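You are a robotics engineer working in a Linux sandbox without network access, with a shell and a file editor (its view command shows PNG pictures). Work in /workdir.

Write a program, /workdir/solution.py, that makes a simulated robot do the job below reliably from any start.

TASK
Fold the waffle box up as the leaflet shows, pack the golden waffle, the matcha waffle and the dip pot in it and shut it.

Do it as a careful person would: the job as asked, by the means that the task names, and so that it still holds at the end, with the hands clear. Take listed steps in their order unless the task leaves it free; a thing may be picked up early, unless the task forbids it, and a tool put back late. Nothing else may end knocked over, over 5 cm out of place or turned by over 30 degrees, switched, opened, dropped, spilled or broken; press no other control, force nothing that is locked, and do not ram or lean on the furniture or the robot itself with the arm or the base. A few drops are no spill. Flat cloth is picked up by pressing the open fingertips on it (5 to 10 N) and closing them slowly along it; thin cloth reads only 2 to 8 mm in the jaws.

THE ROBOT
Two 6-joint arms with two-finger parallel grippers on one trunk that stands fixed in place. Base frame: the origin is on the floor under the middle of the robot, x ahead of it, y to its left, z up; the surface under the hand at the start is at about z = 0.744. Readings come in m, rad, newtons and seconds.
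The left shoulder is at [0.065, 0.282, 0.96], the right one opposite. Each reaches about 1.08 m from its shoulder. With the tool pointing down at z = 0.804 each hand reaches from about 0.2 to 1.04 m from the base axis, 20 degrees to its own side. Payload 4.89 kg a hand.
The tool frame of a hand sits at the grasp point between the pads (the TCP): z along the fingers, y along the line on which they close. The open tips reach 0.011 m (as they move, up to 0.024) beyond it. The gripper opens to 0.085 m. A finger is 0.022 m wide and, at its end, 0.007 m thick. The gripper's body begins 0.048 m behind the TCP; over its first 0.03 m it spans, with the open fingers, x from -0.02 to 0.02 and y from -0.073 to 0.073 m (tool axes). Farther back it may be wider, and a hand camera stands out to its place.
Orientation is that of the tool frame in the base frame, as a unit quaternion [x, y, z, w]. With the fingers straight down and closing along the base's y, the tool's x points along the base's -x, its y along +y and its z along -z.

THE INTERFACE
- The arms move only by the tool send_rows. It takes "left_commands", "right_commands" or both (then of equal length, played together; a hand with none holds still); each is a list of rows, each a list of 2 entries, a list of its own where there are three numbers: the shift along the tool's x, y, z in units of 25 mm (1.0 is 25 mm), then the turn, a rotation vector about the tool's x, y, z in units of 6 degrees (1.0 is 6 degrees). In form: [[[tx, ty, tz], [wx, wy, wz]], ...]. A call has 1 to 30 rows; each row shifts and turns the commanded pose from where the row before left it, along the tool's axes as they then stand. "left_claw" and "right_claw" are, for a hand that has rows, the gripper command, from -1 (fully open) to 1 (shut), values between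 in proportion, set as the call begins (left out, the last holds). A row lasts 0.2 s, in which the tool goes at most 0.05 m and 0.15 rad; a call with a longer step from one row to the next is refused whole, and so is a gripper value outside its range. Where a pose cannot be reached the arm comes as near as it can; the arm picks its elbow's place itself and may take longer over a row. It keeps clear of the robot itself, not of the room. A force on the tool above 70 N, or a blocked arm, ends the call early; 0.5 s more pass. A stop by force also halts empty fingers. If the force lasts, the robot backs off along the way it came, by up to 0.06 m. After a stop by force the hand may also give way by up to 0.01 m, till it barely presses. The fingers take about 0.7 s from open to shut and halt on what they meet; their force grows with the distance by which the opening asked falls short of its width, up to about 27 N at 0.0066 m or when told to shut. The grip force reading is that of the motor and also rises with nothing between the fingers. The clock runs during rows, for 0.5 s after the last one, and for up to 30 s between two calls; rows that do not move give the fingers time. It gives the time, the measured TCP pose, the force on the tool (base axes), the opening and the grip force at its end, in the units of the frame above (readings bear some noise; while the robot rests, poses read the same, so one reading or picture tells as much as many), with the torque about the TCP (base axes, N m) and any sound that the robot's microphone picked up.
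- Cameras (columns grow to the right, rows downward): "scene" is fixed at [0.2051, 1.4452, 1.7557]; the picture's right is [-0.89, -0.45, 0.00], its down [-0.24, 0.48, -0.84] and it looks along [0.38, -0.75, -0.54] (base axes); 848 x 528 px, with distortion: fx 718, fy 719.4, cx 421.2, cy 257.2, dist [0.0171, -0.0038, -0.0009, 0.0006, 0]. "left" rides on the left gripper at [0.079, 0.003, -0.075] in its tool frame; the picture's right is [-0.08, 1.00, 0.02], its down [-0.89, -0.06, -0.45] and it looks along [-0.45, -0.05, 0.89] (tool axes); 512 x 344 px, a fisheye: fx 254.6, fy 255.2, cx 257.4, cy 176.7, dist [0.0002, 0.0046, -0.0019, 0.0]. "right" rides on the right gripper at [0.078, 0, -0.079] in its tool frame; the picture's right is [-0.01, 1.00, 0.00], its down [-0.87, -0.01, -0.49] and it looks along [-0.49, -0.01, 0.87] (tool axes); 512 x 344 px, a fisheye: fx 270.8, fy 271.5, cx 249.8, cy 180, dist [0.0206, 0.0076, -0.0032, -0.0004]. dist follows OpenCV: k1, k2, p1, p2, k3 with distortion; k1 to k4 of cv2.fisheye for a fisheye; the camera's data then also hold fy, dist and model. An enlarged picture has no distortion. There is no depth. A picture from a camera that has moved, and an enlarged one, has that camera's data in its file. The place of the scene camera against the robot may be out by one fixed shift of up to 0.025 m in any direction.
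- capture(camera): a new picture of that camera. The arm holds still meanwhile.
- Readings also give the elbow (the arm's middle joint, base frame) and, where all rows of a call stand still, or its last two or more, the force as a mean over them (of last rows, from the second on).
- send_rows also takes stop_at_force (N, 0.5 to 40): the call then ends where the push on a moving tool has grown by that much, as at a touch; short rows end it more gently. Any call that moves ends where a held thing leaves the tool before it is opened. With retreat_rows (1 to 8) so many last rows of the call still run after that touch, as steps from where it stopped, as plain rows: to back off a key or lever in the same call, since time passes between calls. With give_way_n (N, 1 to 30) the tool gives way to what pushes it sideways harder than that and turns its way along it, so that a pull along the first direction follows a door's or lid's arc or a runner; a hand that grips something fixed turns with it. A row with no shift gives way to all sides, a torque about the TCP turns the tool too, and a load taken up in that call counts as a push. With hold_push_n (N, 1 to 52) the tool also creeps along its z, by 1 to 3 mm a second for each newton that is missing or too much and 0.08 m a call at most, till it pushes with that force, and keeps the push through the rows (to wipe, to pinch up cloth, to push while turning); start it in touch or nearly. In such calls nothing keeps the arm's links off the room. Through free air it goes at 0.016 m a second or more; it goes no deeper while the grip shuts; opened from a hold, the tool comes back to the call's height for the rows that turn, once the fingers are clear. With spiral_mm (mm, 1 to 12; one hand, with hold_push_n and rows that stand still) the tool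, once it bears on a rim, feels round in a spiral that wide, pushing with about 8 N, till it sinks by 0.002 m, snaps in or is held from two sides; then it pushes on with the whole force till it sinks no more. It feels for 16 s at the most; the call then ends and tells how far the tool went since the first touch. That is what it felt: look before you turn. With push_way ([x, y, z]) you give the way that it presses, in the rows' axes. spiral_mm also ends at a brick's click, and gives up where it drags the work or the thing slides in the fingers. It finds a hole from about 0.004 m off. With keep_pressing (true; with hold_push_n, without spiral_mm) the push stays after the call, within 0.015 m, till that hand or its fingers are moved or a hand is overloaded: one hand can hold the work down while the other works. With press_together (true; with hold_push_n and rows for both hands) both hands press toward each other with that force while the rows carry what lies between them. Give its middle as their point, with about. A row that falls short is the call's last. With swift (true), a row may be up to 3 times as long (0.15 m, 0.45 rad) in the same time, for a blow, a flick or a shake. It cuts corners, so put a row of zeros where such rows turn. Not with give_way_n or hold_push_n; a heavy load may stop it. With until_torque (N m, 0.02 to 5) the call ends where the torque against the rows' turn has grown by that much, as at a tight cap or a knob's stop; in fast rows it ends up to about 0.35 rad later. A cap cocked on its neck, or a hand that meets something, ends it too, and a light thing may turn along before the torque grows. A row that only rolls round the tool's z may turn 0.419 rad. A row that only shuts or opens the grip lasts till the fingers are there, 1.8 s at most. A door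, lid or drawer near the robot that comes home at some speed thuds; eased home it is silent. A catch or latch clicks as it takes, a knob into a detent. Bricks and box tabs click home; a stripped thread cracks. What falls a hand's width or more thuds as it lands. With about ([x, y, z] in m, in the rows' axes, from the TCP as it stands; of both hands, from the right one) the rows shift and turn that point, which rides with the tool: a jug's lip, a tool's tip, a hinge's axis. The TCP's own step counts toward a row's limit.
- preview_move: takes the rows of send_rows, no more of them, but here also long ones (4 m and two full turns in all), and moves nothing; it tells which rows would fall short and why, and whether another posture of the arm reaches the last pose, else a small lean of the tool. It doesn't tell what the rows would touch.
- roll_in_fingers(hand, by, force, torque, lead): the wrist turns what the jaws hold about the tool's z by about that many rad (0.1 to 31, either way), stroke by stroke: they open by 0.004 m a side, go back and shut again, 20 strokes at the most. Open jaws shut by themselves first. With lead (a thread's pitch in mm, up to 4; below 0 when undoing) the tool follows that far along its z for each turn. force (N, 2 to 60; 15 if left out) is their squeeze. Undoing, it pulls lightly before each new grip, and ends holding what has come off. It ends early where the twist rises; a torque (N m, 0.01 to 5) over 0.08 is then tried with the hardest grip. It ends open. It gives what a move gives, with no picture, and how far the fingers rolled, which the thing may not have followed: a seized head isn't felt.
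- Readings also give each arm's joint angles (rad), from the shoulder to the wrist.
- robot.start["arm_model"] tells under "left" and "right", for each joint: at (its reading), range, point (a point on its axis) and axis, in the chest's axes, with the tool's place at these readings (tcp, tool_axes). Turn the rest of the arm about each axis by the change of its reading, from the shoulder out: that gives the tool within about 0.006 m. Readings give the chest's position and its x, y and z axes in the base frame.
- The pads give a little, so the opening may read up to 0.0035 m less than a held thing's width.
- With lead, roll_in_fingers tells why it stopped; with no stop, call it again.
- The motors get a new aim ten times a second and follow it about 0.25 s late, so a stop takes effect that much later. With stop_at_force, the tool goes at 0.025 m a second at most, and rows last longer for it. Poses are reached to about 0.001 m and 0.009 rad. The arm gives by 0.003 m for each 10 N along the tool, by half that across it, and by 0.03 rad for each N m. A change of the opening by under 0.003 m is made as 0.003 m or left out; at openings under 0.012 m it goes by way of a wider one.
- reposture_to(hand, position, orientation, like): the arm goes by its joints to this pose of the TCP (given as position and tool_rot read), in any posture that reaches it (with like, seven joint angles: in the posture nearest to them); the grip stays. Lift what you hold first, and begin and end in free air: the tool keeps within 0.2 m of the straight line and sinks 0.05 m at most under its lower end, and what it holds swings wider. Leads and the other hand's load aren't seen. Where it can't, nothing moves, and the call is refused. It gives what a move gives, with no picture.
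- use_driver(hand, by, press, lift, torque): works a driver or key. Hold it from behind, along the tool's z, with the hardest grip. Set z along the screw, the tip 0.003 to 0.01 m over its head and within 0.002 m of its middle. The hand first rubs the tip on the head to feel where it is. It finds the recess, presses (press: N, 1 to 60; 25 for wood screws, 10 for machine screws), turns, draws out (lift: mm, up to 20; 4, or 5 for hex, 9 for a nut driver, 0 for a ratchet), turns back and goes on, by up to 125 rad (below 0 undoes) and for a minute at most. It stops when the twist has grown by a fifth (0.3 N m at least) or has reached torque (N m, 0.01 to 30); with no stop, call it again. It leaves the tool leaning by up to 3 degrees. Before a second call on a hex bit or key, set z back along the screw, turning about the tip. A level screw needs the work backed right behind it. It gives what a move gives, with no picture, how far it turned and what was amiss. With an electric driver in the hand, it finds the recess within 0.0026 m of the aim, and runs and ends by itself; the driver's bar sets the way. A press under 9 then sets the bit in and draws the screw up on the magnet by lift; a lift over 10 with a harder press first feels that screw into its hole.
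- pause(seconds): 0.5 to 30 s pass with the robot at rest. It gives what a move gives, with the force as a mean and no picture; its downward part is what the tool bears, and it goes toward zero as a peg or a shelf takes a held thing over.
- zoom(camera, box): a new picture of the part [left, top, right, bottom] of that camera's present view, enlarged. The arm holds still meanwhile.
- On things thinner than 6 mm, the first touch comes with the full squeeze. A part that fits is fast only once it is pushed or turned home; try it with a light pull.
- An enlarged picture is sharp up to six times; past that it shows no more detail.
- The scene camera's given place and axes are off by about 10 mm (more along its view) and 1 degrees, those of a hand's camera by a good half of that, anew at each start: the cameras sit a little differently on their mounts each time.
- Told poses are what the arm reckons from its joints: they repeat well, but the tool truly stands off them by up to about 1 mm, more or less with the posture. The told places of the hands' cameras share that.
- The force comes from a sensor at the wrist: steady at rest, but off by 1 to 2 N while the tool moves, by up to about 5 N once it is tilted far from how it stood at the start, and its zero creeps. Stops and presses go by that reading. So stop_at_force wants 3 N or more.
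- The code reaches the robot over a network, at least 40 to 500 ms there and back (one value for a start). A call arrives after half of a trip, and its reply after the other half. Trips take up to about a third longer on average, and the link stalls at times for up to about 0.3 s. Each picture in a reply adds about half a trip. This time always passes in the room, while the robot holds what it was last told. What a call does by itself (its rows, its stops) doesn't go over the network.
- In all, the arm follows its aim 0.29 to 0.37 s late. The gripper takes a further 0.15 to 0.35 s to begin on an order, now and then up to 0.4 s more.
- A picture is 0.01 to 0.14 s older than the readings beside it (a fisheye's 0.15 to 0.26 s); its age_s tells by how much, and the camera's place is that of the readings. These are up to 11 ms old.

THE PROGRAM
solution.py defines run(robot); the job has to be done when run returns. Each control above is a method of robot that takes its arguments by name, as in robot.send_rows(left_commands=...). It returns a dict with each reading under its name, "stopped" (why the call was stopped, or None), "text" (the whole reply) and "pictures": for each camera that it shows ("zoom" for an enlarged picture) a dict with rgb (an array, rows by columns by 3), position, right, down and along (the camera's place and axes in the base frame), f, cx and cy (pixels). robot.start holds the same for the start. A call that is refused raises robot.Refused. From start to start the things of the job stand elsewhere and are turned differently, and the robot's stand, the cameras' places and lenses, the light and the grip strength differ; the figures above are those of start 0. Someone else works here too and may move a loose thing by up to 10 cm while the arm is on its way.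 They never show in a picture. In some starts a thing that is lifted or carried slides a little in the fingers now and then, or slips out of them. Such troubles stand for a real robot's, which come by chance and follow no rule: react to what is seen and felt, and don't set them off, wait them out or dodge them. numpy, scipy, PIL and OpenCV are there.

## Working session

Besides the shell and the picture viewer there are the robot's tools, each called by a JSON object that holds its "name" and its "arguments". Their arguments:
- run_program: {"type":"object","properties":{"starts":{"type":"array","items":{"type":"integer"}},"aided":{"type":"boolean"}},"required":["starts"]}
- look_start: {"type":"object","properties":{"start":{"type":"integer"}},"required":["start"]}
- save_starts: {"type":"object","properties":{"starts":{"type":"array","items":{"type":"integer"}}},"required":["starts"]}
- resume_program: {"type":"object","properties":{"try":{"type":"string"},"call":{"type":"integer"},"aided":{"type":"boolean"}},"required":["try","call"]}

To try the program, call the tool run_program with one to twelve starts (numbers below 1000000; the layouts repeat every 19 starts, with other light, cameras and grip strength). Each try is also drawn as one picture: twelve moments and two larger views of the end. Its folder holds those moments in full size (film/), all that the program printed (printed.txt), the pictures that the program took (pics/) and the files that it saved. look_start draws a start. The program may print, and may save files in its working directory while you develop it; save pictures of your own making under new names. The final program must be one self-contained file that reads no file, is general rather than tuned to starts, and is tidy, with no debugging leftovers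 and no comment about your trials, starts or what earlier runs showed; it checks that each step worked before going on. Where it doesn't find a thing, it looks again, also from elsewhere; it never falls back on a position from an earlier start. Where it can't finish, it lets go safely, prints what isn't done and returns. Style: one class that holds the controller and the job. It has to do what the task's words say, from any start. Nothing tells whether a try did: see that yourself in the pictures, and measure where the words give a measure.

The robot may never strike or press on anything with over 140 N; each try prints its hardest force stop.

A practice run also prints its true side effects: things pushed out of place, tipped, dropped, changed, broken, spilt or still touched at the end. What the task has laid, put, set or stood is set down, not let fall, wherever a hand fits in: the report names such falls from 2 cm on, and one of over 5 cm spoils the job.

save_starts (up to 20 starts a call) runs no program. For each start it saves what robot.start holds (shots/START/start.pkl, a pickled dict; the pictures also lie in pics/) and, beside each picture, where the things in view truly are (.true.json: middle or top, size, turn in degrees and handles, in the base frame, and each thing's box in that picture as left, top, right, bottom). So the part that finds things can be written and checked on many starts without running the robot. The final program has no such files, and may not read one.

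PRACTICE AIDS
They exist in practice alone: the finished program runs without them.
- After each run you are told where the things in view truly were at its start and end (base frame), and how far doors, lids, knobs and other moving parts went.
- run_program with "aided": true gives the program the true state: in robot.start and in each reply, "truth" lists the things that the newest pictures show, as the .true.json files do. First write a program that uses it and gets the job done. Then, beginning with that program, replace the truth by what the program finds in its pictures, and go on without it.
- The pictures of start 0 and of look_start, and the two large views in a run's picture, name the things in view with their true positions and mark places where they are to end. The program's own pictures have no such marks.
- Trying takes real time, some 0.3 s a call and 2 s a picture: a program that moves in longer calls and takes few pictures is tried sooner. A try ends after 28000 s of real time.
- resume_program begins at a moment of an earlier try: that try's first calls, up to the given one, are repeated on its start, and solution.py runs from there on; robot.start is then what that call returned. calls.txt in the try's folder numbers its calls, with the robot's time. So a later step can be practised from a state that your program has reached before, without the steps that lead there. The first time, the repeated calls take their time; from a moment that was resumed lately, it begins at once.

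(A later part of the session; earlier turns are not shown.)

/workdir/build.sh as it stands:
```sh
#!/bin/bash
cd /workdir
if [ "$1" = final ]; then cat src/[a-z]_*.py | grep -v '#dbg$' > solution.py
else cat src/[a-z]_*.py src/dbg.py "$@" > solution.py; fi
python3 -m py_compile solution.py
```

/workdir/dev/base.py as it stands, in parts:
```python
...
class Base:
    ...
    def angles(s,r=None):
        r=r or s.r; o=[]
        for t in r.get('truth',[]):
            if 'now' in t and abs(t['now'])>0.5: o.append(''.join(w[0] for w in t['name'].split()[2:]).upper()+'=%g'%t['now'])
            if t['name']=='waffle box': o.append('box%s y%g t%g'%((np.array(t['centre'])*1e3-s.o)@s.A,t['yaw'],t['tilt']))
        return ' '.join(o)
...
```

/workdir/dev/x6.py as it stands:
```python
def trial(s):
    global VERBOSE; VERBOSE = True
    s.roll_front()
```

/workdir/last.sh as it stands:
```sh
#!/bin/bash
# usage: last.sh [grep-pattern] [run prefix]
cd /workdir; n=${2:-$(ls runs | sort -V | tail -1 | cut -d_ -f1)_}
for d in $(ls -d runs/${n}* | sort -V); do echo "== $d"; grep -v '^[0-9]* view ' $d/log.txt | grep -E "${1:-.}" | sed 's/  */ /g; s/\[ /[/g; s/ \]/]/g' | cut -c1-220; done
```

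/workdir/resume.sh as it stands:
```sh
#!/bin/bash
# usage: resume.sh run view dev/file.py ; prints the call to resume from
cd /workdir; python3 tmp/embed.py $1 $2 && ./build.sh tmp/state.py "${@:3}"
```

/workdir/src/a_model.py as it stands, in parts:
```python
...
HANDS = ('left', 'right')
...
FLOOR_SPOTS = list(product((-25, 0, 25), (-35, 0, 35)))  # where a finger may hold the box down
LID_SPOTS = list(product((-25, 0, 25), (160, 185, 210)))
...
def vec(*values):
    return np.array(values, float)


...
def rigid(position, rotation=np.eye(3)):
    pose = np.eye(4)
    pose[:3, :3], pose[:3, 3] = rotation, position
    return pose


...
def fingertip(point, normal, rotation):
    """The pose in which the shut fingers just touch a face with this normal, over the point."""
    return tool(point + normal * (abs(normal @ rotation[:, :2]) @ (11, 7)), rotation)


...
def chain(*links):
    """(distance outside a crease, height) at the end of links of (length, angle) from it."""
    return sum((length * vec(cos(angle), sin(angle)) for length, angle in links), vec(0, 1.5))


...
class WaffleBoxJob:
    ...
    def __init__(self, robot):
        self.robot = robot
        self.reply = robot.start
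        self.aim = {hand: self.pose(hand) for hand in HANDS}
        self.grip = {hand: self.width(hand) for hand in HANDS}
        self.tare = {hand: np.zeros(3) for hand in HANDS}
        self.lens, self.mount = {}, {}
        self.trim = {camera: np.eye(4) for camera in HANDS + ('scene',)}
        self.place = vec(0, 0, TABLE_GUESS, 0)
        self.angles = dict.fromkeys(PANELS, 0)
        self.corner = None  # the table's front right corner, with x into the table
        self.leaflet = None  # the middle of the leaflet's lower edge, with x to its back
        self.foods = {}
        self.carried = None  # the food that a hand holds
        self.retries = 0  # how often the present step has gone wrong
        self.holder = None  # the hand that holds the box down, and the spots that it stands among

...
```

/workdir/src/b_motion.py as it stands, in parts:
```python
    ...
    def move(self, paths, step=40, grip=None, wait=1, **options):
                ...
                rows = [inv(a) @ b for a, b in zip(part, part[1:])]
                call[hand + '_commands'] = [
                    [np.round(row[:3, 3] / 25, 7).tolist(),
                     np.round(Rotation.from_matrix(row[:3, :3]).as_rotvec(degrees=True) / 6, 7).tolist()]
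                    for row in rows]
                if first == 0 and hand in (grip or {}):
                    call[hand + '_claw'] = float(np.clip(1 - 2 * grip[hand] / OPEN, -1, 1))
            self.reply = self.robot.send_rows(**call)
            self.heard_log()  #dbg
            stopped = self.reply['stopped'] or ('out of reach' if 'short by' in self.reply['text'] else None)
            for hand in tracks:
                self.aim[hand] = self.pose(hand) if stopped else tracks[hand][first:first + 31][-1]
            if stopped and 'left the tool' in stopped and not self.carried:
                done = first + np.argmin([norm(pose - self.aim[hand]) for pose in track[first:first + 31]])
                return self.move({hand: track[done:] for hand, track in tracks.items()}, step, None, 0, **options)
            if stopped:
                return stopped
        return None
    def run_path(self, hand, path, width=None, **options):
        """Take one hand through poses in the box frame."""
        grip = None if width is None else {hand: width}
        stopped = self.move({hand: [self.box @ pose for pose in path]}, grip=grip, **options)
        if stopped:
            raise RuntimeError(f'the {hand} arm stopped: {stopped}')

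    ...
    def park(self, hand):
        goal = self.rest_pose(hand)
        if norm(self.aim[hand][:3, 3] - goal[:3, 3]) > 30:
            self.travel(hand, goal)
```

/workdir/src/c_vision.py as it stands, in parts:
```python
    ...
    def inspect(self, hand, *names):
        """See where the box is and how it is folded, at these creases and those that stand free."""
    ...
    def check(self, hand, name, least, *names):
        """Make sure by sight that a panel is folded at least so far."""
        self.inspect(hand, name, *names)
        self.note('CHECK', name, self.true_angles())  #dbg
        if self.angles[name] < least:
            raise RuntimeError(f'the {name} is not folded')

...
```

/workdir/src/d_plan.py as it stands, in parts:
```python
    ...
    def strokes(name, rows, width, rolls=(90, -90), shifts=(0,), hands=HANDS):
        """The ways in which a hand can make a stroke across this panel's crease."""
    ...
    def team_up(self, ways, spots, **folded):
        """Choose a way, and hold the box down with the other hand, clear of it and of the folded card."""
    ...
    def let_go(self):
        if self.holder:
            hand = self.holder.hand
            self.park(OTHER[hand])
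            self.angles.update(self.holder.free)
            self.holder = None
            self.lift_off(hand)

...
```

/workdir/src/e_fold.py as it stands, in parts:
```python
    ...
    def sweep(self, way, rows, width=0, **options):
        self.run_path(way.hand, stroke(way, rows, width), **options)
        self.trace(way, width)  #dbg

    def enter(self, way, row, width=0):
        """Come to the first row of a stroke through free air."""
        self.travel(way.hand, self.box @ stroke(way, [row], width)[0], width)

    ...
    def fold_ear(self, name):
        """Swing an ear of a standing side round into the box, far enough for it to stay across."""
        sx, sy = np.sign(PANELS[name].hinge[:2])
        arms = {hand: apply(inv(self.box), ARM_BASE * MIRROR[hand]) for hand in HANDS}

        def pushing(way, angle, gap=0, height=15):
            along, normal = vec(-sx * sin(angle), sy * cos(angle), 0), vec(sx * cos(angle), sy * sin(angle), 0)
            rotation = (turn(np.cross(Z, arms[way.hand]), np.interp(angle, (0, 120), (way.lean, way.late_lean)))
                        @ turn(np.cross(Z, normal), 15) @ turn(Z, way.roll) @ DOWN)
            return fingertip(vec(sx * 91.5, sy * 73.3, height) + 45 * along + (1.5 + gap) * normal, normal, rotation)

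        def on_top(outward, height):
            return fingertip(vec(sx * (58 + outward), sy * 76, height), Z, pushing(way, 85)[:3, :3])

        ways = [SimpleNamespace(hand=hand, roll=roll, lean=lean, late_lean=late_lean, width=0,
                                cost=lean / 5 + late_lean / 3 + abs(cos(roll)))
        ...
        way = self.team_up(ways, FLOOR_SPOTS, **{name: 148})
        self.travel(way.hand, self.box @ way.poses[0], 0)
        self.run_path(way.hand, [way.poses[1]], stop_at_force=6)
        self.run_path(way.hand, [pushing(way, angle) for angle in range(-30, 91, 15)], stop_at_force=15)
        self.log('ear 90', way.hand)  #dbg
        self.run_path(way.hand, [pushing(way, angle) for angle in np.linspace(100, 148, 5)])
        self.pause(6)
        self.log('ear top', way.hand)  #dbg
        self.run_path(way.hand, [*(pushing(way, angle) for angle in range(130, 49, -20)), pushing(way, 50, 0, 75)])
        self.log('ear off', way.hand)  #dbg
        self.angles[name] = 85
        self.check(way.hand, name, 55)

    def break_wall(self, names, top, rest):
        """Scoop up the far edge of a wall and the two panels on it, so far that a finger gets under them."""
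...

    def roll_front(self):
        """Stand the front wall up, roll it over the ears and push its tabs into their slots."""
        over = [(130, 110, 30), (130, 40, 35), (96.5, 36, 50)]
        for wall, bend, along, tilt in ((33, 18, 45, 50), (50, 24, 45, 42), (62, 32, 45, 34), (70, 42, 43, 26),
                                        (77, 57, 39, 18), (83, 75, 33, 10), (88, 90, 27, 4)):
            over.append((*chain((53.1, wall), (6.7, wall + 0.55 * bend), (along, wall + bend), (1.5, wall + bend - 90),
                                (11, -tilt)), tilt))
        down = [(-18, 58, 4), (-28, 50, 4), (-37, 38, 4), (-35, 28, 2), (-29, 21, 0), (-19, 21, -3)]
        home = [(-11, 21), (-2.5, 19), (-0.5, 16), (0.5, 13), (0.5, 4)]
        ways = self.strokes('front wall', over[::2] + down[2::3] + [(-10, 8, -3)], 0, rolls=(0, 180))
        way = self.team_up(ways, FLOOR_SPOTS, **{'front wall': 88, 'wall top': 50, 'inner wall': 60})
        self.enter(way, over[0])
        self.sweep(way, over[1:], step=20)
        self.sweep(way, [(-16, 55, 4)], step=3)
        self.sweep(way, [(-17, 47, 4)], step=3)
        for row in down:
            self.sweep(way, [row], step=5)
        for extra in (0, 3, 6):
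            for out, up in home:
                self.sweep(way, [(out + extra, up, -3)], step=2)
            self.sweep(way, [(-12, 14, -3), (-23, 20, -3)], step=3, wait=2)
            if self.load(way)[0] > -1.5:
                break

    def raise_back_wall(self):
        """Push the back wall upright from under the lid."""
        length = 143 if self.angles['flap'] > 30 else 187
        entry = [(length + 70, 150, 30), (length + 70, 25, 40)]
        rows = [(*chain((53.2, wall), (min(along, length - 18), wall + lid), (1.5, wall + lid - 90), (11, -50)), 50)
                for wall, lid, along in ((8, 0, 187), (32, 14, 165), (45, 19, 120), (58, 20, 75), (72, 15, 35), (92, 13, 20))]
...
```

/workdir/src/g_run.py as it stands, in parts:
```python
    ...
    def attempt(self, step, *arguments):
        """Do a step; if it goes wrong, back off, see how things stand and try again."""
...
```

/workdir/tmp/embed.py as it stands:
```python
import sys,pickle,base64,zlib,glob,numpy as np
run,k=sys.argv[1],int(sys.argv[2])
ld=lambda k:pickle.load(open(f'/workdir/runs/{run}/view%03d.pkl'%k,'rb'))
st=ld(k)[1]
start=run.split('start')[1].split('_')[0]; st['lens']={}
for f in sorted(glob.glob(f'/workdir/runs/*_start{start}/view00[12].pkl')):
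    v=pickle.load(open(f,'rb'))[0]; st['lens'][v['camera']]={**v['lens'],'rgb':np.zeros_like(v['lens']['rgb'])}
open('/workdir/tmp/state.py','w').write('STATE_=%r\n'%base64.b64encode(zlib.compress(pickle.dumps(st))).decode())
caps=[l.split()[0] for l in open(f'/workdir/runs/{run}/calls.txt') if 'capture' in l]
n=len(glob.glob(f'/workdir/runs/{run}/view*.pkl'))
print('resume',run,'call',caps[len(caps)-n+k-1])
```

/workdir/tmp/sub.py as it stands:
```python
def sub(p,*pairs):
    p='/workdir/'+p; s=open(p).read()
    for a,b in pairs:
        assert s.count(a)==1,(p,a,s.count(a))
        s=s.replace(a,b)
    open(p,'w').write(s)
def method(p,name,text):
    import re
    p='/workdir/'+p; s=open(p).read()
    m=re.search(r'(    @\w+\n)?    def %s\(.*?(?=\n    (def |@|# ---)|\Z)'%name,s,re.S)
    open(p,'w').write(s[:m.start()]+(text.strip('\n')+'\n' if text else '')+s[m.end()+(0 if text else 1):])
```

```bash
cd /workdir && ./last.sh
```

```text
== runs/051_start2
800 team right room 24 cost 4 hold 0
800 press l at [0.4 0. 9.5] err [5.3 -1.5 21.4] F [-0.7 -1.1 48.8] w0.0 FW=34.4 IW=6.5 LBE=83.7 LFE=85.7 LS=80.4 RBE=84.8 RFE=85.1 RS=83.4 WT=2.9 true-est [-0.8 0.6 0.2] yaw 0.3 t0
814 sw r [-19.9 66.] F [-1.5 8.5] FW=91.3 IW=23.8 LFE=98 RFE=99.3 WT=46.9 H [0. -1.9 48.6] [-0.8 0.6 0.2] yaw 0.3 t0
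816 sw r [-18.1 60.8] F [-3.6 8.8] FW=87.9 IW=38.4 LFE=93 LS=81.3 RFE=91.2 WT=47.9 H [-0.3 -1.3 48.6] [-0.8 0.6 0.2] yaw 0.3 t0
818 sw r [-18.4 58.9] F [-3.2 19.4] LS=82 WT=51.4 H [0.8 -1.7 47.8] [-0.8 0.6 0.2] yaw 0.3 t0
820 sw r [-18.9 60.8] F [-2.2 4.2] IW=33.7 RFE=92.5 H [-0.4 -0.9 49.2] [-0.8 0.6 0.2] yaw 0.3 t0
821 sw r [-24.4 58.6] F [7.1 13.8] FW=91.3 LFE=98 LS=82.9 RFE=100.1 WT=53.6 H [-0.1 -1. 48.1] [-0.8 0.6 0.2] yaw 0.3 t0
823 sw r [-27.5 57.3] F [17.6 30.8] IW=35.4 WT=55.8 H [1.3 -1.1 47.4] [-0.8 0.6 0.2] yaw 0.3 t0
824 sw r [-27.9 55.8] F [14.4 43.5] IW=38.7 LS=84.2 RS=84.5 WT=57.3 H [2.2 -1.2 46.3] [-0.8 0.6 0.2] yaw 0.3 t0
826 sw r [-27. 53.3] F [4.9 52.6] IW=56.7 LFE=96.6 LS=84.9 RFE=98.6 RS=85.5 WT=53.3 H [2.8 -1.8 45.8] [-0.8 0.6 0.2] yaw 0.3 t0
828 sw r [-28.4 20.5] F [-17.3 0.7] FW=88.8 IW=72.5 LFE=89.5 LS=89.2 RFE=89.5 RS=89.2 WT=90.1 H [-0.6 -0.8 48.7] [-0.8 0.6 0.2] yaw 0.3 t0
829 sw r [-25.1 20.9] F [-26.9 0.4] IW=86.1 WT=81 H [-0. -2. 48.2] [0.1 0.1 0.2] yaw 0.3 t0
832 sw r [-19.9 21.4] F [-33.5 2.6] IW=98.8 WT=73.2 H [0.6 -7.6 47.7] [-0.1 -2.1 0.2] yaw 0.3 t0
833 sw r [-17.9 21.3] F [-33.1 7.9] FW=89.5 IW=104.5 WT=70.4 H [1.2 -8.6 47.2] [-0.7 -3. 0.2] yaw 0.3 t0
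834 sw r [-16.1 21.3] F [-32.8 12.7] IW=108.7 WT=69.7 H [1.6 -8.7 46.8] [-0.7 -3. 0.2] yaw 0.3 t0
836 sw r [-16.1 16.5] F [-32. 20.3] H [1.9 -9.5 46.3] [-0.7 -3. 0.2] yaw 0.3 t0
840 sw r [-23.1 19.5] F [-1.6 0.9] IW=104.8 WT=74.1 H [0.3 -7.6 47.9] [-0.7 -3. 0.2] yaw 0.3 t0
843 sw r [-15.4 19.7] F [-16.2 0.9] IW=105.7 H [0.5 -7.8 47.9] [-0.7 -3. 0.2] yaw 0.3 t0
845 sw r [-14.9 20.1] F [-32.6 2.3] H [0.7 -8.9 47.4] [-0.7 -3. 0.2] yaw 0.3 t0
846 sw r [-14.6 20.1] F [-37. 7.4] IW=104.9 WT=75.4 H [1.3 -10.3 46.9] [-0.7 -3. 0.2] yaw 0.3 t0
848 sw r [-14.4 19.9] F [-37. 11.7] IW=103.8 WT=76.5 H [1.6 -11. 46.5] [-0.7 -3. 0.2] yaw 0.3 t0
850 >> ['heard: click, click']
850 sw r [-14.3 18.4] F [-36. 25.1] IW=99.8 WT=80.6 H [2.7 -11.9 45.7] [-0.7 -3. 0.2] yaw 0.3 t0
854 sw r [-22.6 19.7] F [-2.1 0.7] IW=98.4 H [0.5 -9.5 47.8] [-0.7 -3. 0.2] yaw 0.3 t0
857 sw r [-14.4 19.8] F [-19.7 0.6] IW=99.5 H [0.7 -10.2 47.6] [-0.7 -3. 0.2] yaw 0.3 t0
859 sw r [-14.3 19.7] F [-37.2 3.9] H [1.1 -11.5 47.1] [-1.2 -3.8 0.2] yaw 0.3 t0
860 sw r [-13.9 19.8] F [-41.2 9.5] H [1.7 -12.8 46.4] [-1.2 -3.8 0.2] yaw 0.3 t0
862 sw r [-13.6 19.9] F [-43. 14.4] H [2.2 -14. 46.2] [-0.3 -4.3 0.2] yaw 0.3 t0
864 sw r [-13.3 19.6] F [-42.9 28.4] IW=97.9 WT=82.6 H [3.1 -14.8 45.] [-0.3 -4.3 0.2] yaw 0.3 t0
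868 sw r [-22.3 18.8] F [-2.4 1.5] IW=96.4 H [1. -12. 47.6] [-0.3 -4.3 0.2] yaw 0.3 t0
```

```bash
cd /workdir && python3 - <<'E'
exec(open('tmp/sub.py').read())
sub('src/e_fold.py',
("""        def on_top(outward, height):
            return fingertip(vec(sx * (58 + outward), sy * 76, height), Z, pushing(way, 85)[:3, :3])

""",""),
("""        self.run_path(way.hand, [*(pushing(way, angle) for angle in range(130, 49, -20)), pushing(way, 50, 0, 75)])
        self.log('ear off', way.hand)  #dbg
""","""        beside = [rigid(-55 * sy * Y) @ pushing(way, 0, gap, height) for gap, height in ((18, 42), (-2.5, 42), (18, 85))]
        self.run_path(way.hand, [*(pushing(way, angle) for angle in range(130, -31, -20)), beside[0]])
        self.log('ear off', way.hand)  #dbg
        self.run_path(way.hand, [beside[1]], step=4, wait=4)
        self.log('side', way.hand)  #dbg
        self.run_path(way.hand, [beside[0]], step=2, wait=0)
        self.run_path(way.hand, [beside[2]])
"""),
('''far enough for it to stay across."""''','''far enough for it to stay, and right the side."""'''))
method('src/e_fold.py','roll_front','''
    def roll_front(self):
        """Stand the front wall up, roll it over the ears and push its tabs into their slots."""
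        over = [(130, 110, 30), (130, 40, 35), (96.5, 36, 50)]
        for wall, bend, tilt in ((33, 18, 50), (50, 24, 42), (62, 32, 34), (70, 42, 26), (76, 57, 18), (81, 75, 10),
                                 (84, 92, 4)):
            over.append((*chain((53.1, wall), (6.7, wall + 0.45 * bend), (45, wall + bend), (1.5, wall + bend - 90),
                                (11, -tilt)), tilt))
        if self.angles['wall top'] + self.angles['inner wall'] > 60:
            over = [(95, 110, 20), (95, 22, 20), (55, 30, 12), (16, 48, 4), (13, 65, 4), (-28, 66, 4)]
        down = [(-34.8, 57.4, 4), (-35.5, 49.9, 4), (-33.4, 43, 4), (-30.2, 36.3, 4), (-25.1, 31, 4),
                (-20.8, 27.3, 4), (-17.4, 27.1, -3)]
        home = [(-11.4, 27.1), (-8.4, 25.1), (-2.4, 19.1), (-0.4, 16.1), (0.6, 13.1), (0.6, 4.1)]
        ways = self.strokes('front wall', over[::2] + down[1::5] + [(-10, 8, -3)], 0, rolls=(0, 180))
        way = self.team_up(ways, FLOOR_SPOTS, **{'front wall': 88, 'wall top': 50, 'inner wall': 60})
        self.enter(way, over[0])
        self.sweep(way, over[1:], step=20)
        self.sweep(way, down, step=5)
        for extra in (0, 3, 6):
            self.sweep(way, [(out + extra, up, -3) for out, up in home[:-1]], step=2)
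            self.sweep(way, [(out + extra, up, -3) for out, up in home[-1:]], step=2)
            self.sweep(way, [(-12, 14, -3), (-20, 22, -3)], step=3, wait=2)
            if self.clicks:
                break
        self.sweep(way, [(-40, 25, -3), (-62, 35, 4), (-66, 100, 4)], step=15)
        self.angles.update({'front wall': 90, 'wall top': 80, 'inner wall': 100} if self.clicks else
                           {'front wall': 70, 'wall top': 55, 'inner wall': 85})
        self.check(way.hand, 'front wall', 78, 'inner wall')
''')
sub('src/b_motion.py',("            self.heard_log()  #dbg\n","            self.clicks += self.reply['text'].partition('heard:')[2].partition('\\n')[0].count('click')\n            self.heard_log()  #dbg\n"))
sub('src/a_model.py',("        self.foods = {}\n","        self.foods = {}\n        self.clicks = 0  # how many tabs were heard to go home\n"))
open('dev/x6.py','w').write('''def trial(s):
    global VERBOSE; VERBOSE = True
    s.fold_ear('right front ear')
    s.fold_ear('left front ear')
    s.break_wall(('front wall', 'wall top', 'inner wall'), (72, 15, 15), (33, 3, 8))
    s.roll_front()
''')
E
./resume.sh 050_start2 27 dev/x6.py
```

```text
resume 050_start2 call 167
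```

```bash
cd /workdir && python3 - <<'E'
exec(open('tmp/sub.py').read())
sub('src/e_fold.py',("[(-40, 25, -3), (-62, 35, 4), (-66, 100, 4)], step=15","[(-32, 25, -3), (-32, 90, 0)], step=15"))
E
./resume.sh 050_start2 27 dev/x6.py
```

```text
resume 050_start2 call 167
```

{"name": "resume_program", "arguments": {"try": "050_start2", "call": 167, "aided": true}}

```text
start 2: the program ran to its end; ended at 811 s after 94 calls; force stops 0; side effects: waffle box is still touched; picture: runs/052_start2/film.png
truly, at the start (base frame, m): waffle box middle [0.812, 0.155, 0.75], turned 7.0 degrees; golden waffle middle [1.043, 0.084, 0.758], turned -103.0 degrees; waffle box inside top [0.812, 0.157, 0.751], turned 7.0 degrees; matcha waffle middle [0.925, -0.134, 0.758], turned -170.0 degrees; dip pot middle [1.045, -0.147, 0.76], turned 116.0 degrees; waffle box left back ear middle [0.683, 0.243, 0.75], turned to 0.0 degrees (shut 90.0, open 0.0); waffle box left lid wing middle [0.681, 0.346, 0.75], turned to 0.0 degrees (shut 90.0, open 0.0); waffle box left side middle [0.695, 0.141, 0.75], turned to -0.0 degrees (shut 90.0, open 0.0); waffle box back wall middle [0.8, 0.258, 0.75], turned to -0.0 degrees (shut 90.0, open 0.0); waffle box lid middle [0.788, 0.355, 0.75], turned to 0.0 degrees (shut 90.0, open 0.0); waffle box lid flap middle [0.777, 0.448, 0.75], turned to 0.0 degrees (shut 90.0, open 0.0); waffle box left front ear middle [0.707, 0.039, 0.75], turned to -0.0 degrees (shut 90.0, open 0.0); waffle box right lid wing middle [0.894, 0.371, 0.75], turned to 0.0 degrees (shut 90.0, open 0.0); waffle box right back ear middle [0.917, 0.271, 0.75], turned to 0.0 degrees (shut 90.0, open 0.0); waffle box front wall middle [0.824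, 0.053, 0.75], turned to -0.0 degrees (shut 90.0, open 0.0); waffle box right side middle [0.929, 0.169, 0.75], turned to -0.0 degrees (shut 90.0, open 0.0)
truly, at the end (base frame, m): waffle box middle [0.727, 0.195, 0.75], turned 31.0 degrees; golden waffle middle [1.043, 0.084, 0.758], turned -103.0 degrees; waffle box inside top [0.726, 0.196, 0.751], turned 31.0 degrees; matcha waffle middle [0.925, -0.134, 0.758], turned -170.0 degrees; dip pot middle [1.045, -0.147, 0.76], turned 116.0 degrees; waffle box right back ear middle [0.741, 0.292, 0.777], turned to 84.7 degrees (shut 90.0, open 0.0); waffle box right side middle [0.805, 0.242, 0.777], turned to 89.3 degrees (shut 90.0, open 0.0); waffle box back wall middle [0.673, 0.283, 0.75], turned to 0.0 degrees (shut 90.0, open 0.0); waffle box left back ear middle [0.633, 0.227, 0.777], turned to 83.7 degrees (shut 90.0, open 0.0); waffle box left side middle [0.648, 0.147, 0.777], turned to 88.9 degrees (shut 90.0, open 0.0); waffle box inner wall middle [0.771, 0.123, 0.807], turned to 52.5 degrees (shut 90.0, open 0.0); waffle box right front ear middle [0.819, 0.163, 0.777], turned to 86.7 degrees (shut 90.0, open 0.0); waffle box front wall middle [0.776, 0.115, 0.771], turned to 50.5 degrees (shut 90.0, open 0.0); waffle box left front ear middle [0.712, 0.098, 0.777], turned to 87.2 degrees (shut 90.0, open 0.0); waffle box wall top middle [0.784, 0.101, 0.794], turned to 55.3 degrees (shut 90.0, open 0.0); waffle box lid middle [0.622, 0.366, 0.75], turned to -0.0 degrees (shut 90.0, open 0.0)
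truly, parts that move: waffle box left back ear turns from 90 (shut) to 0 (open) degrees: 0 at the start, -35.6 to 142.8 on the way, 83.7 at the end; waffle box left lid wing turns from 90 (shut) to 0 (open) degrees: 0 at the start, 0 to 0 on the way, 0 at the end; waffle box left side turns from 90 (shut) to 0 (open) degrees: -0 at the start, -0 to 148.6 on the way, 88.9 at the end; waffle box back wall turns from 90 (shut) to 0 (open) degrees: -0 at the start, -0 to 0.1 on the way, 0 at the end; waffle box lid turns from 90 (shut) to 0 (open) degrees: 0 at the start, -0.1 to 0 on the way, -0 at the end; waffle box lid flap turns from 90 (shut) to 0 (open) degrees: 0 at the start, 0 to 0 on the way, 0 at the end; waffle box left front ear turns from 90 (shut) to 0 (open) degrees: -0 at the start, -35.6 to 148.2 on the way, 87.2 at the end; waffle box right lid wing turns from 90 (shut) to 0 (open) degrees: 0 at the start, 0 to 0 on the way, 0 at the end
```

```bash
cd /workdir && ./last.sh | cut -c1-190
```

```text
== runs/052_start2
511 team left room 24 cost 3 hold 1
522 resync right [1.3 -0.1 -0.8] 0.004
533 press r at [24.5 35.5 9.5] err [3.3 2.5 31.7] F [-1.5 -0.1 48.5] w0.0 LBE=83.8 LFE=-17.6 LS=84.5 RBE=84.8 RFE=-18.2 RS=84.6 true-est [-1.2 -0.6 0.2] yaw 0.3 t0
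538 fit_box share 0.66 n 248 [726.7 198.5 748.3 31.6] true-est [-1.3 -0.9 0.2] yaw 0.4 t0 
556 ear 90 l at [46.8 -85.5 16.1] err [0.2 0.2 1.2] F [1.1 -1.3 -1.6] w0.0 RFE=90.3 RS=91.4 true-est [-0.8 -0. 0.2] yaw 0.4 t0
564 ear top l at [57. -42.3 16.1] err [0.2 -0.4 1.1] F [0.2 -0.5 -1.2] w0.0 RFE=146 RS=85.3 true-est [-0.8 -0. 0.2] yaw 0.4 t0
568 ear off l at [118.5 -62.8 43.] err [0.2 0.5 1.] F [0.4 -0.5 -0.8] w0.0 RFE=85.9 true-est [-0.8 -0. 0.2] yaw 0.4 t0
571 side l at [101.9 -63.7 43.6] err [3.9 -0.4 1.6] F [11.9 -3.8 -2.9] w0.0 RS=92 true-est [-0.8 -0. 0.2] yaw 0.4 t0
581 fit_box share 0.74 n 246 [726.8 198.5 748.3 31.5] true-est [-0.9 -0. 0.2] yaw 0.5 t0 RFE 86/86
581 CHECK right front ear RS=89.4
581 team right room 25 cost 4 hold 1
611 resync left [1.2 0.1 1.3] 0.007
621 press l at [-0.4 -0.2 7.5] err [4.6 -2.1 21.9] F [-1.7 1. 49.5] w0.0 true-est [-1.5 -0.9 0.2] yaw 0.5 t0
633 fit_box share 0.63 n 251 [725.6 198.4 748.3 31.6] true-est [-0.4 -1.4 0.2] yaw 0.4 t0 
650 ear 90 r at [-46.3 -84.9 13.7] err [0.2 0.4 -1.3] F [-1.4 -2.9 -0.1] w0.0 LFE=92.2 LS=90.8 true-est [-0.4 -1.4 0.2] yaw 0.4 t0
659 ear top r at [-56.2 -41.3 14.2] err [0.2 0.8 -0.8] F [0.6 -0.7 0.5] w0.0 LFE=148.1 LS=85.3 true-est [-0.4 -1.4 0.2] yaw 0.4 t0
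662 ear off r at [-118. -62.2 41.3] err [-0.3 1.1 -0.7] F [-0.3 -0.9 -0.5] w0.0 LFE=87.2 LS=84.4 true-est [-0.4 -1.4 0.2] yaw 0.4 t0
665 side r at [-101. -62.8 40.9] err [-3.6 0.6 -1.1] F [-12.3 -3.5 2.] w0.0 LS=92 true-est [-0.4 -1.4 0.2] yaw 0.4 t0
675 fit_box share 0.71 n 245 [725.7 198.1 748.3 31.5] true-est [-0.3 -1.1 0.2] yaw 0.5 t0 LFE 87/87
675 CHECK left front ear LS=88.9
675 team right room 23 cost 4 hold 0
675 press l at [0.7 -0.6 7.5] err [4.5 -2.2 21.9] F [1. 0.2 48.8] w0.0 true-est [-0.3 -1.1 0.2] yaw 0.5 t0
692 sw r [117.4 6.4] F [0.1 0.] H [1. 0.5 49.] [-0.3 -1.1 0.2] yaw 0.5 t0
694 sw r [117.4 0.1] F [-0. 5.7] H [1.5 0. 48.4] [-0.3 -1.1 0.2] yaw 0.5 t0
696 sw r [110.5 -0.5] F [7.3 4.8] H [1.2 0.3 49.] [-0.3 -1.1 0.2] yaw 0.5 t0
697 sw r [110.3 -0.6] F [9.4 4.6] H [1.3 0.7 48.8] [-0.3 -1.1 0.2] yaw 0.5 t0
700 sw r [83.1 28.8] F [5.1 -2.7] FW=10.5 IW=17.4 WT=8.9 H [0.9 1.2 48.8] [0.2 -0.3 0.2] yaw 0.5 t0
703 sw r [12.3 88.4] F [3.8 0.3] FW=74 LFE=88.3 RFE=88.2 RS=88.2 H [0.9 1. 49.1] [0.2 -0.3 0.2] yaw 0.5 t0
706 sw r [121.8 96.3] F [1.1 -0.7] FW=33.3 IW=9.8 LFE=87.2 RFE=85.9 WT=2.5 H [1.1 1. 49.2] [0.2 -0.3 0.2] yaw 0.5 t0
713 fit_box share 0.81 n 245 [725.3 197.2 748.3 31.4] true-est [1. 0.3 0.2] yaw 0.6 t0 FW 35/33 IW 9/10
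713 CHECK front wall 
713 team right room 25 cost 4 hold 1
736 press l at [-0.3 -0.2 9.4] err [4.5 -1.4 21.3] F [-0.9 -1.3 49.8] w0.0 true-est [0.2 0.8 0.2] yaw -0.4 t0
741 fit_box share 0.84 n 245 [725.5 198.1 748.3 31.5] true-est [-0.4 0.2 0.2] yaw -0.5 t0 FW 33/33 IW 14/10
755 sw r [-32.2 66.] F [1. 3.3] FW=90.5 IW=27.3 LFE=90.1 RFE=90.1 WT=50.4 H [-0.2 -1.4 47.5] [-0.4 0.2 0.2] yaw -0.5 t0
758 sw r [-24.7 31.3] F [-15. 7.7] FW=88.9 IW=64.8 LS=89.8 RS=89.8 WT=95.5 H [0.3 -1.8 46.8] [-0.4 0.2 0.2] yaw -0.5 t0
762 sw r [-23. 31.4] F [-43.9 29.5] IW=65.5 H [2.8 -7.6 44.1] [-0.1 -1.2 0.2] yaw -0.5 t0
764 sw r [-22.7 31.3] F [-44.2 44.3] H [3.7 -8.7 43.] [-0.1 -1.2 0.2] yaw 0.5 t0
768 sw r [-24.6 27.9] F [-7.4 10.] IW=66.5 WT=94.3 H [1.1 -6.6 46.2] [-0.6 -2. 0.2] yaw 0.5 t0
772 sw r [-21.9 28.4] F [-47.7 24.1] IW=68.2 WT=93.2 H [2.7 -13.5 44.] [-0.3 -3.4 0.2] yaw -0.5 t0
775 sw r [-21.5 28.3] F [-48. 39.4] IW=69.5 WT=92.4 H [3.8 -14.8 42.6] [-0.3 -3.4 0.2] yaw -0.5 t0
778 sw r [-23.4 24.1] F [-4.7 5.2] IW=70.8 WT=91.2 H [1.1 -11.9 45.8] [-0.3 -3.4 0.2] yaw -0.5 t0
783 sw r [-19. 24.7] F [-47.3 19.9] IW=88.4 WT=79.6 H [2.3 -15.6 44.2] [-0.8 -4.3 0.2] yaw -0.5 t0
785 sw r [-18.3 24.6] F [-45.7 35.2] IW=90.5 WT=78.4 H [3.5 -16.7 42.9] [-0.8 -4.3 0.2] yaw -0.5 t0
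789 sw r [-23.1 20.4] F [-3.7 -0.3] IW=86.8 WT=77 H [0.9 -13.8 45.9] [-0.8 -4.3 0.2] yaw -0.5 t0
792 sw r [-34.1 88.1] F [-0.8 0.7] FW=50.6 IW=52.5 LFE=87.2 LS=88.9 RFE=86.7 WT=55.3 H [0.8 -13.4 46.] [-0.8 -4.3 0.2] yaw -0.5 t0
802 resync right [-1.5 1.4 -1.3] 0.007
804 fit_box share 0.74 n 190 [726.5 193.6 748.3 31.2] true-est [0.6 0.1 0.2] yaw -0.2 t0 FW 52/51 IW 51/52
810 fit_box share 0.60 n 440 [726.7 194. 748.3 31.3] true-est [0.7 0.7 0.2] yaw -0.3 t0 FW 48/50 IW 53/52
810 CHECK front wall 
810 EXC RuntimeError('the front wall is not folded') [('roll_front', 1222), ('check', 732)]
```

```bash
cd /workdir && python3 - <<'E'
exec(open('tmp/sub.py').read())
s=open('src/e_fold.py').read()
a=s.index("        down = [(-34.8"); b=s.index("        self.sweep(way, [(-32, 25, -3)")
s=s[:a]+'''        down = [(-36, 57, 4), (-40, 45, 4), (-41, 33, 2), (-39, 22, 0), (-35, 14, -4)]
        ways = self.strokes('front wall', over[::2] + down[2::2] + [(-10, 8, -4)], 0, rolls=(0, 180))
        way = self.team_up(ways, FLOOR_SPOTS, **{'front wall': 88, 'wall top': 50, 'inner wall': 60})
        self.enter(way, over[0])
        self.sweep(way, over[1:], step=20)
        self.sweep(way, down, step=5)
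        for extra in (0, 3, 6, 9):
            # The tabs rub on the floor: lift them over it while pushing, then ease off and draw them down.
            self.sweep(way, [(-26, 16, -4), (-15, 20, -4)], step=2)  #dbg
            self.sweep(way, [(-15, 20, -4), (extra - 6, 24, -4)], step=2)
            self.sweep(way, [(extra - 12, 18, -4), (extra - 12, 7, -4)], step=2)
            self.sweep(way, [(-18, 13, -4)], step=2)
            if self.clicks > 1:
                break
'''+s[b:]
s=s.replace("[(-32, 25, -3), (-32, 90, 0)]","[(-32, 20, -4), (-32, 90, 0)]")
open('src/e_fold.py','w').write(s)
open('dev/x6.py','w').write('''def trial(s):
    global VERBOSE; VERBOSE = True
    near, far = HANDS[::int(s.far)]
    s.attempt(s.roll_front)
    VERBOSE = False
    s.attempt(s.break_wall, ('back wall', 'lid', 'flap'), (55, 30, 8), (25, 0, 9))
    s.attempt(s.raise_back_wall)
    s.attempt(s.fold_up, near + ' wing', LID_SPOTS, 157, 6)
    s.attempt(s.fold_up, far + ' wing', LID_SPOTS, 157, 6)
    s.attempt(s.fold_up, 'flap', LID_SPOTS)
    s.let_go(); s.park('right'); s.inspect('left'); s.note(s.true_angles())
''')
E
grep view runs/052_start2/log.txt | tail -4; ./resume.sh 052_start2 6 dev/x6.py
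```

```text
713 view 32 right
741 view 33 right
804 view 34 right
810 view 35 rightTraceback (most recent call last):
  File "/workdir/tmp/embed.py", line 4, in <module>
    st=ld(k)[1]
       ~~^^^
  File "/workdir/tmp/embed.py", line 3, in <lambda>
    ld=lambda k:pickle.load(open(f'/workdir/runs/{run}/view%03d.pkl'%k,'rb'))
                            ~~~~^^^^^^^^^^^^^^^^^^^^^^^^^^^^^^^^^^^^^^^^^^^^
FileNotFoundError: [Errno 2] No such file or directory: '/workdir/runs/052_start2/view006.pkl'
```

```bash
cd /workdir && sed -i "s|^n=len.*|n=max(int(f[-7:-4]) for f in glob.glob(f'/workdir/runs/{run}/view*.pkl'))|" tmp/embed.py && ./resume.sh 052_start2 33 dev/x6.py; grep capture runs/052_start2/calls.txt | tail -4
```

```text
resume 052_start2 call 241
231 713.4 s capture
241 741.6 s capture
259 803.9 s capture
261 810.7 s capture
```

{"name": "resume_program", "arguments": {"try": "052_start2", "call": 241, "aided": true}}

```text
start 2: the program ran to its end; ended at 1554 s after 269 calls; force stops 1, the hardest at 70 N; side effects: none; picture: runs/053_start2/film.png
truly, at the start (base frame, m): waffle box middle [0.812, 0.155, 0.75], turned 7.0 degrees; golden waffle middle [1.043, 0.084, 0.758], turned -103.0 degrees; waffle box inside top [0.812, 0.157, 0.751], turned 7.0 degrees; matcha waffle middle [0.925, -0.134, 0.758], turned -170.0 degrees; dip pot middle [1.045, -0.147, 0.76], turned 116.0 degrees; waffle box left back ear middle [0.683, 0.243, 0.75], turned to 0.0 degrees (shut 90.0, open 0.0); waffle box left lid wing middle [0.681, 0.346, 0.75], turned to 0.0 degrees (shut 90.0, open 0.0); waffle box left side middle [0.695, 0.141, 0.75], turned to -0.0 degrees (shut 90.0, open 0.0); waffle box back wall middle [0.8, 0.258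, 0.75], turned to -0.0 degrees (shut 90.0, open 0.0); waffle box lid middle [0.788, 0.355, 0.75], turned to 0.0 degrees (shut 90.0, open 0.0); waffle box lid flap middle [0.777, 0.448, 0.75], turned to 0.0 degrees (shut 90.0, open 0.0); waffle box left front ear middle [0.707, 0.039, 0.75], turned to -0.0 degrees (shut 90.0, open 0.0); waffle box right lid wing middle [0.894, 0.371, 0.75], turned to 0.0 degrees (shut 90.0, open 0.0); waffle box right back ear middle [0.917, 0.271, 0.75], turned to 0.0 degrees (shut 90.0, open 0.0); waffle box front wall middle [0.824, 0.053, 0.75], turned to -0.0 degrees (shut 90.0, open 0.0); waffle box right side middle [0.929, 0.169, 0.75], turned to -0.0 degrees (shut 90.0, open 0.0)
truly, at the end (base frame, m): waffle box middle [0.732, 0.188, 0.75], turned 28.0 degrees; golden waffle middle [1.043, 0.084, 0.758], turned -103.0 degrees; waffle box inside top [0.731, 0.19, 0.751], turned 28.0 degrees; matcha waffle middle [0.925, -0.134, 0.758], turned -170.0 degrees; dip pot middle [1.045, -0.147, 0.76], turned 116.0 degrees; waffle box left side middle [0.65, 0.145, 0.777], turned to 88.7 degrees (shut 90.0, open 0.0); waffle box wall top middle [0.766, 0.123, 0.804], turned to 80.2 degrees (shut 90.0, open 0.0); waffle box left back ear middle [0.64, 0.226, 0.777], turned to 83.1 degrees (shut 90.0, open 0.0); waffle box inner wall middle [0.764, 0.127, 0.778], turned to 98.9 degrees (shut 90.0, open 0.0); waffle box left lid wing middle [0.565, 0.312, 0.808], turned to 86.4 degrees (shut 90.0, open 0.0); waffle box front wall middle [0.768, 0.12, 0.777], turned to 89.5 degrees (shut 90.0, open 0.0); waffle box right back ear middle [0.751, 0.285, 0.777], turned to 82.9 degrees (shut 90.0, open 0.0); waffle box back wall middle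 [0.683, 0.279, 0.754], turned to 8.4 degrees (shut 90.0, open 0.0); waffle box right side middle [0.812, 0.231, 0.777], turned to 89.3 degrees (shut 90.0, open 0.0); waffle box lid middle [0.64, 0.359, 0.788], turned to 16.9 degrees (shut 90.0, open 0.0); waffle box lid flap middle [0.609, 0.418, 0.841], turned to 59.1 degrees (shut 90.0, open 0.0)
truly, parts that move: waffle box left back ear turns from 90 (shut) to 0 (open) degrees: 0 at the start, 0 to 87.9 on the way, 83.1 at the end; waffle box left lid wing turns from 90 (shut) to 0 (open) degrees: 0 at the start, 0 to 145.6 on the way, 86.4 at the end; waffle box left side turns from 90 (shut) to 0 (open) degrees: -0 at the start, -0 to 92 on the way, 88.7 at the end; waffle box back wall turns from 90 (shut) to 0 (open) degrees: -0 at the start, -0 to 66.3 on the way, 8.4 at the end; waffle box lid turns from 90 (shut) to 0 (open) degrees: 0 at the start, -0.5 to 99.4 on the way, 16.9 at the end; waffle box lid flap turns from 90 (shut) to 0 (open) degrees: 0 at the start, -2.8 to 115.7 on the way, 59.1 at the end; waffle box left front ear turns from 90 (shut) to 0 (open) degrees: -0 at the start, -17.6 to 148.2 on the way, 89.6 at the end; waffle box right lid wing turns from 90 (shut) to 0 (open) degrees: 0 at the start, 0 to 156.1 on the way, 88.7 at the end
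```

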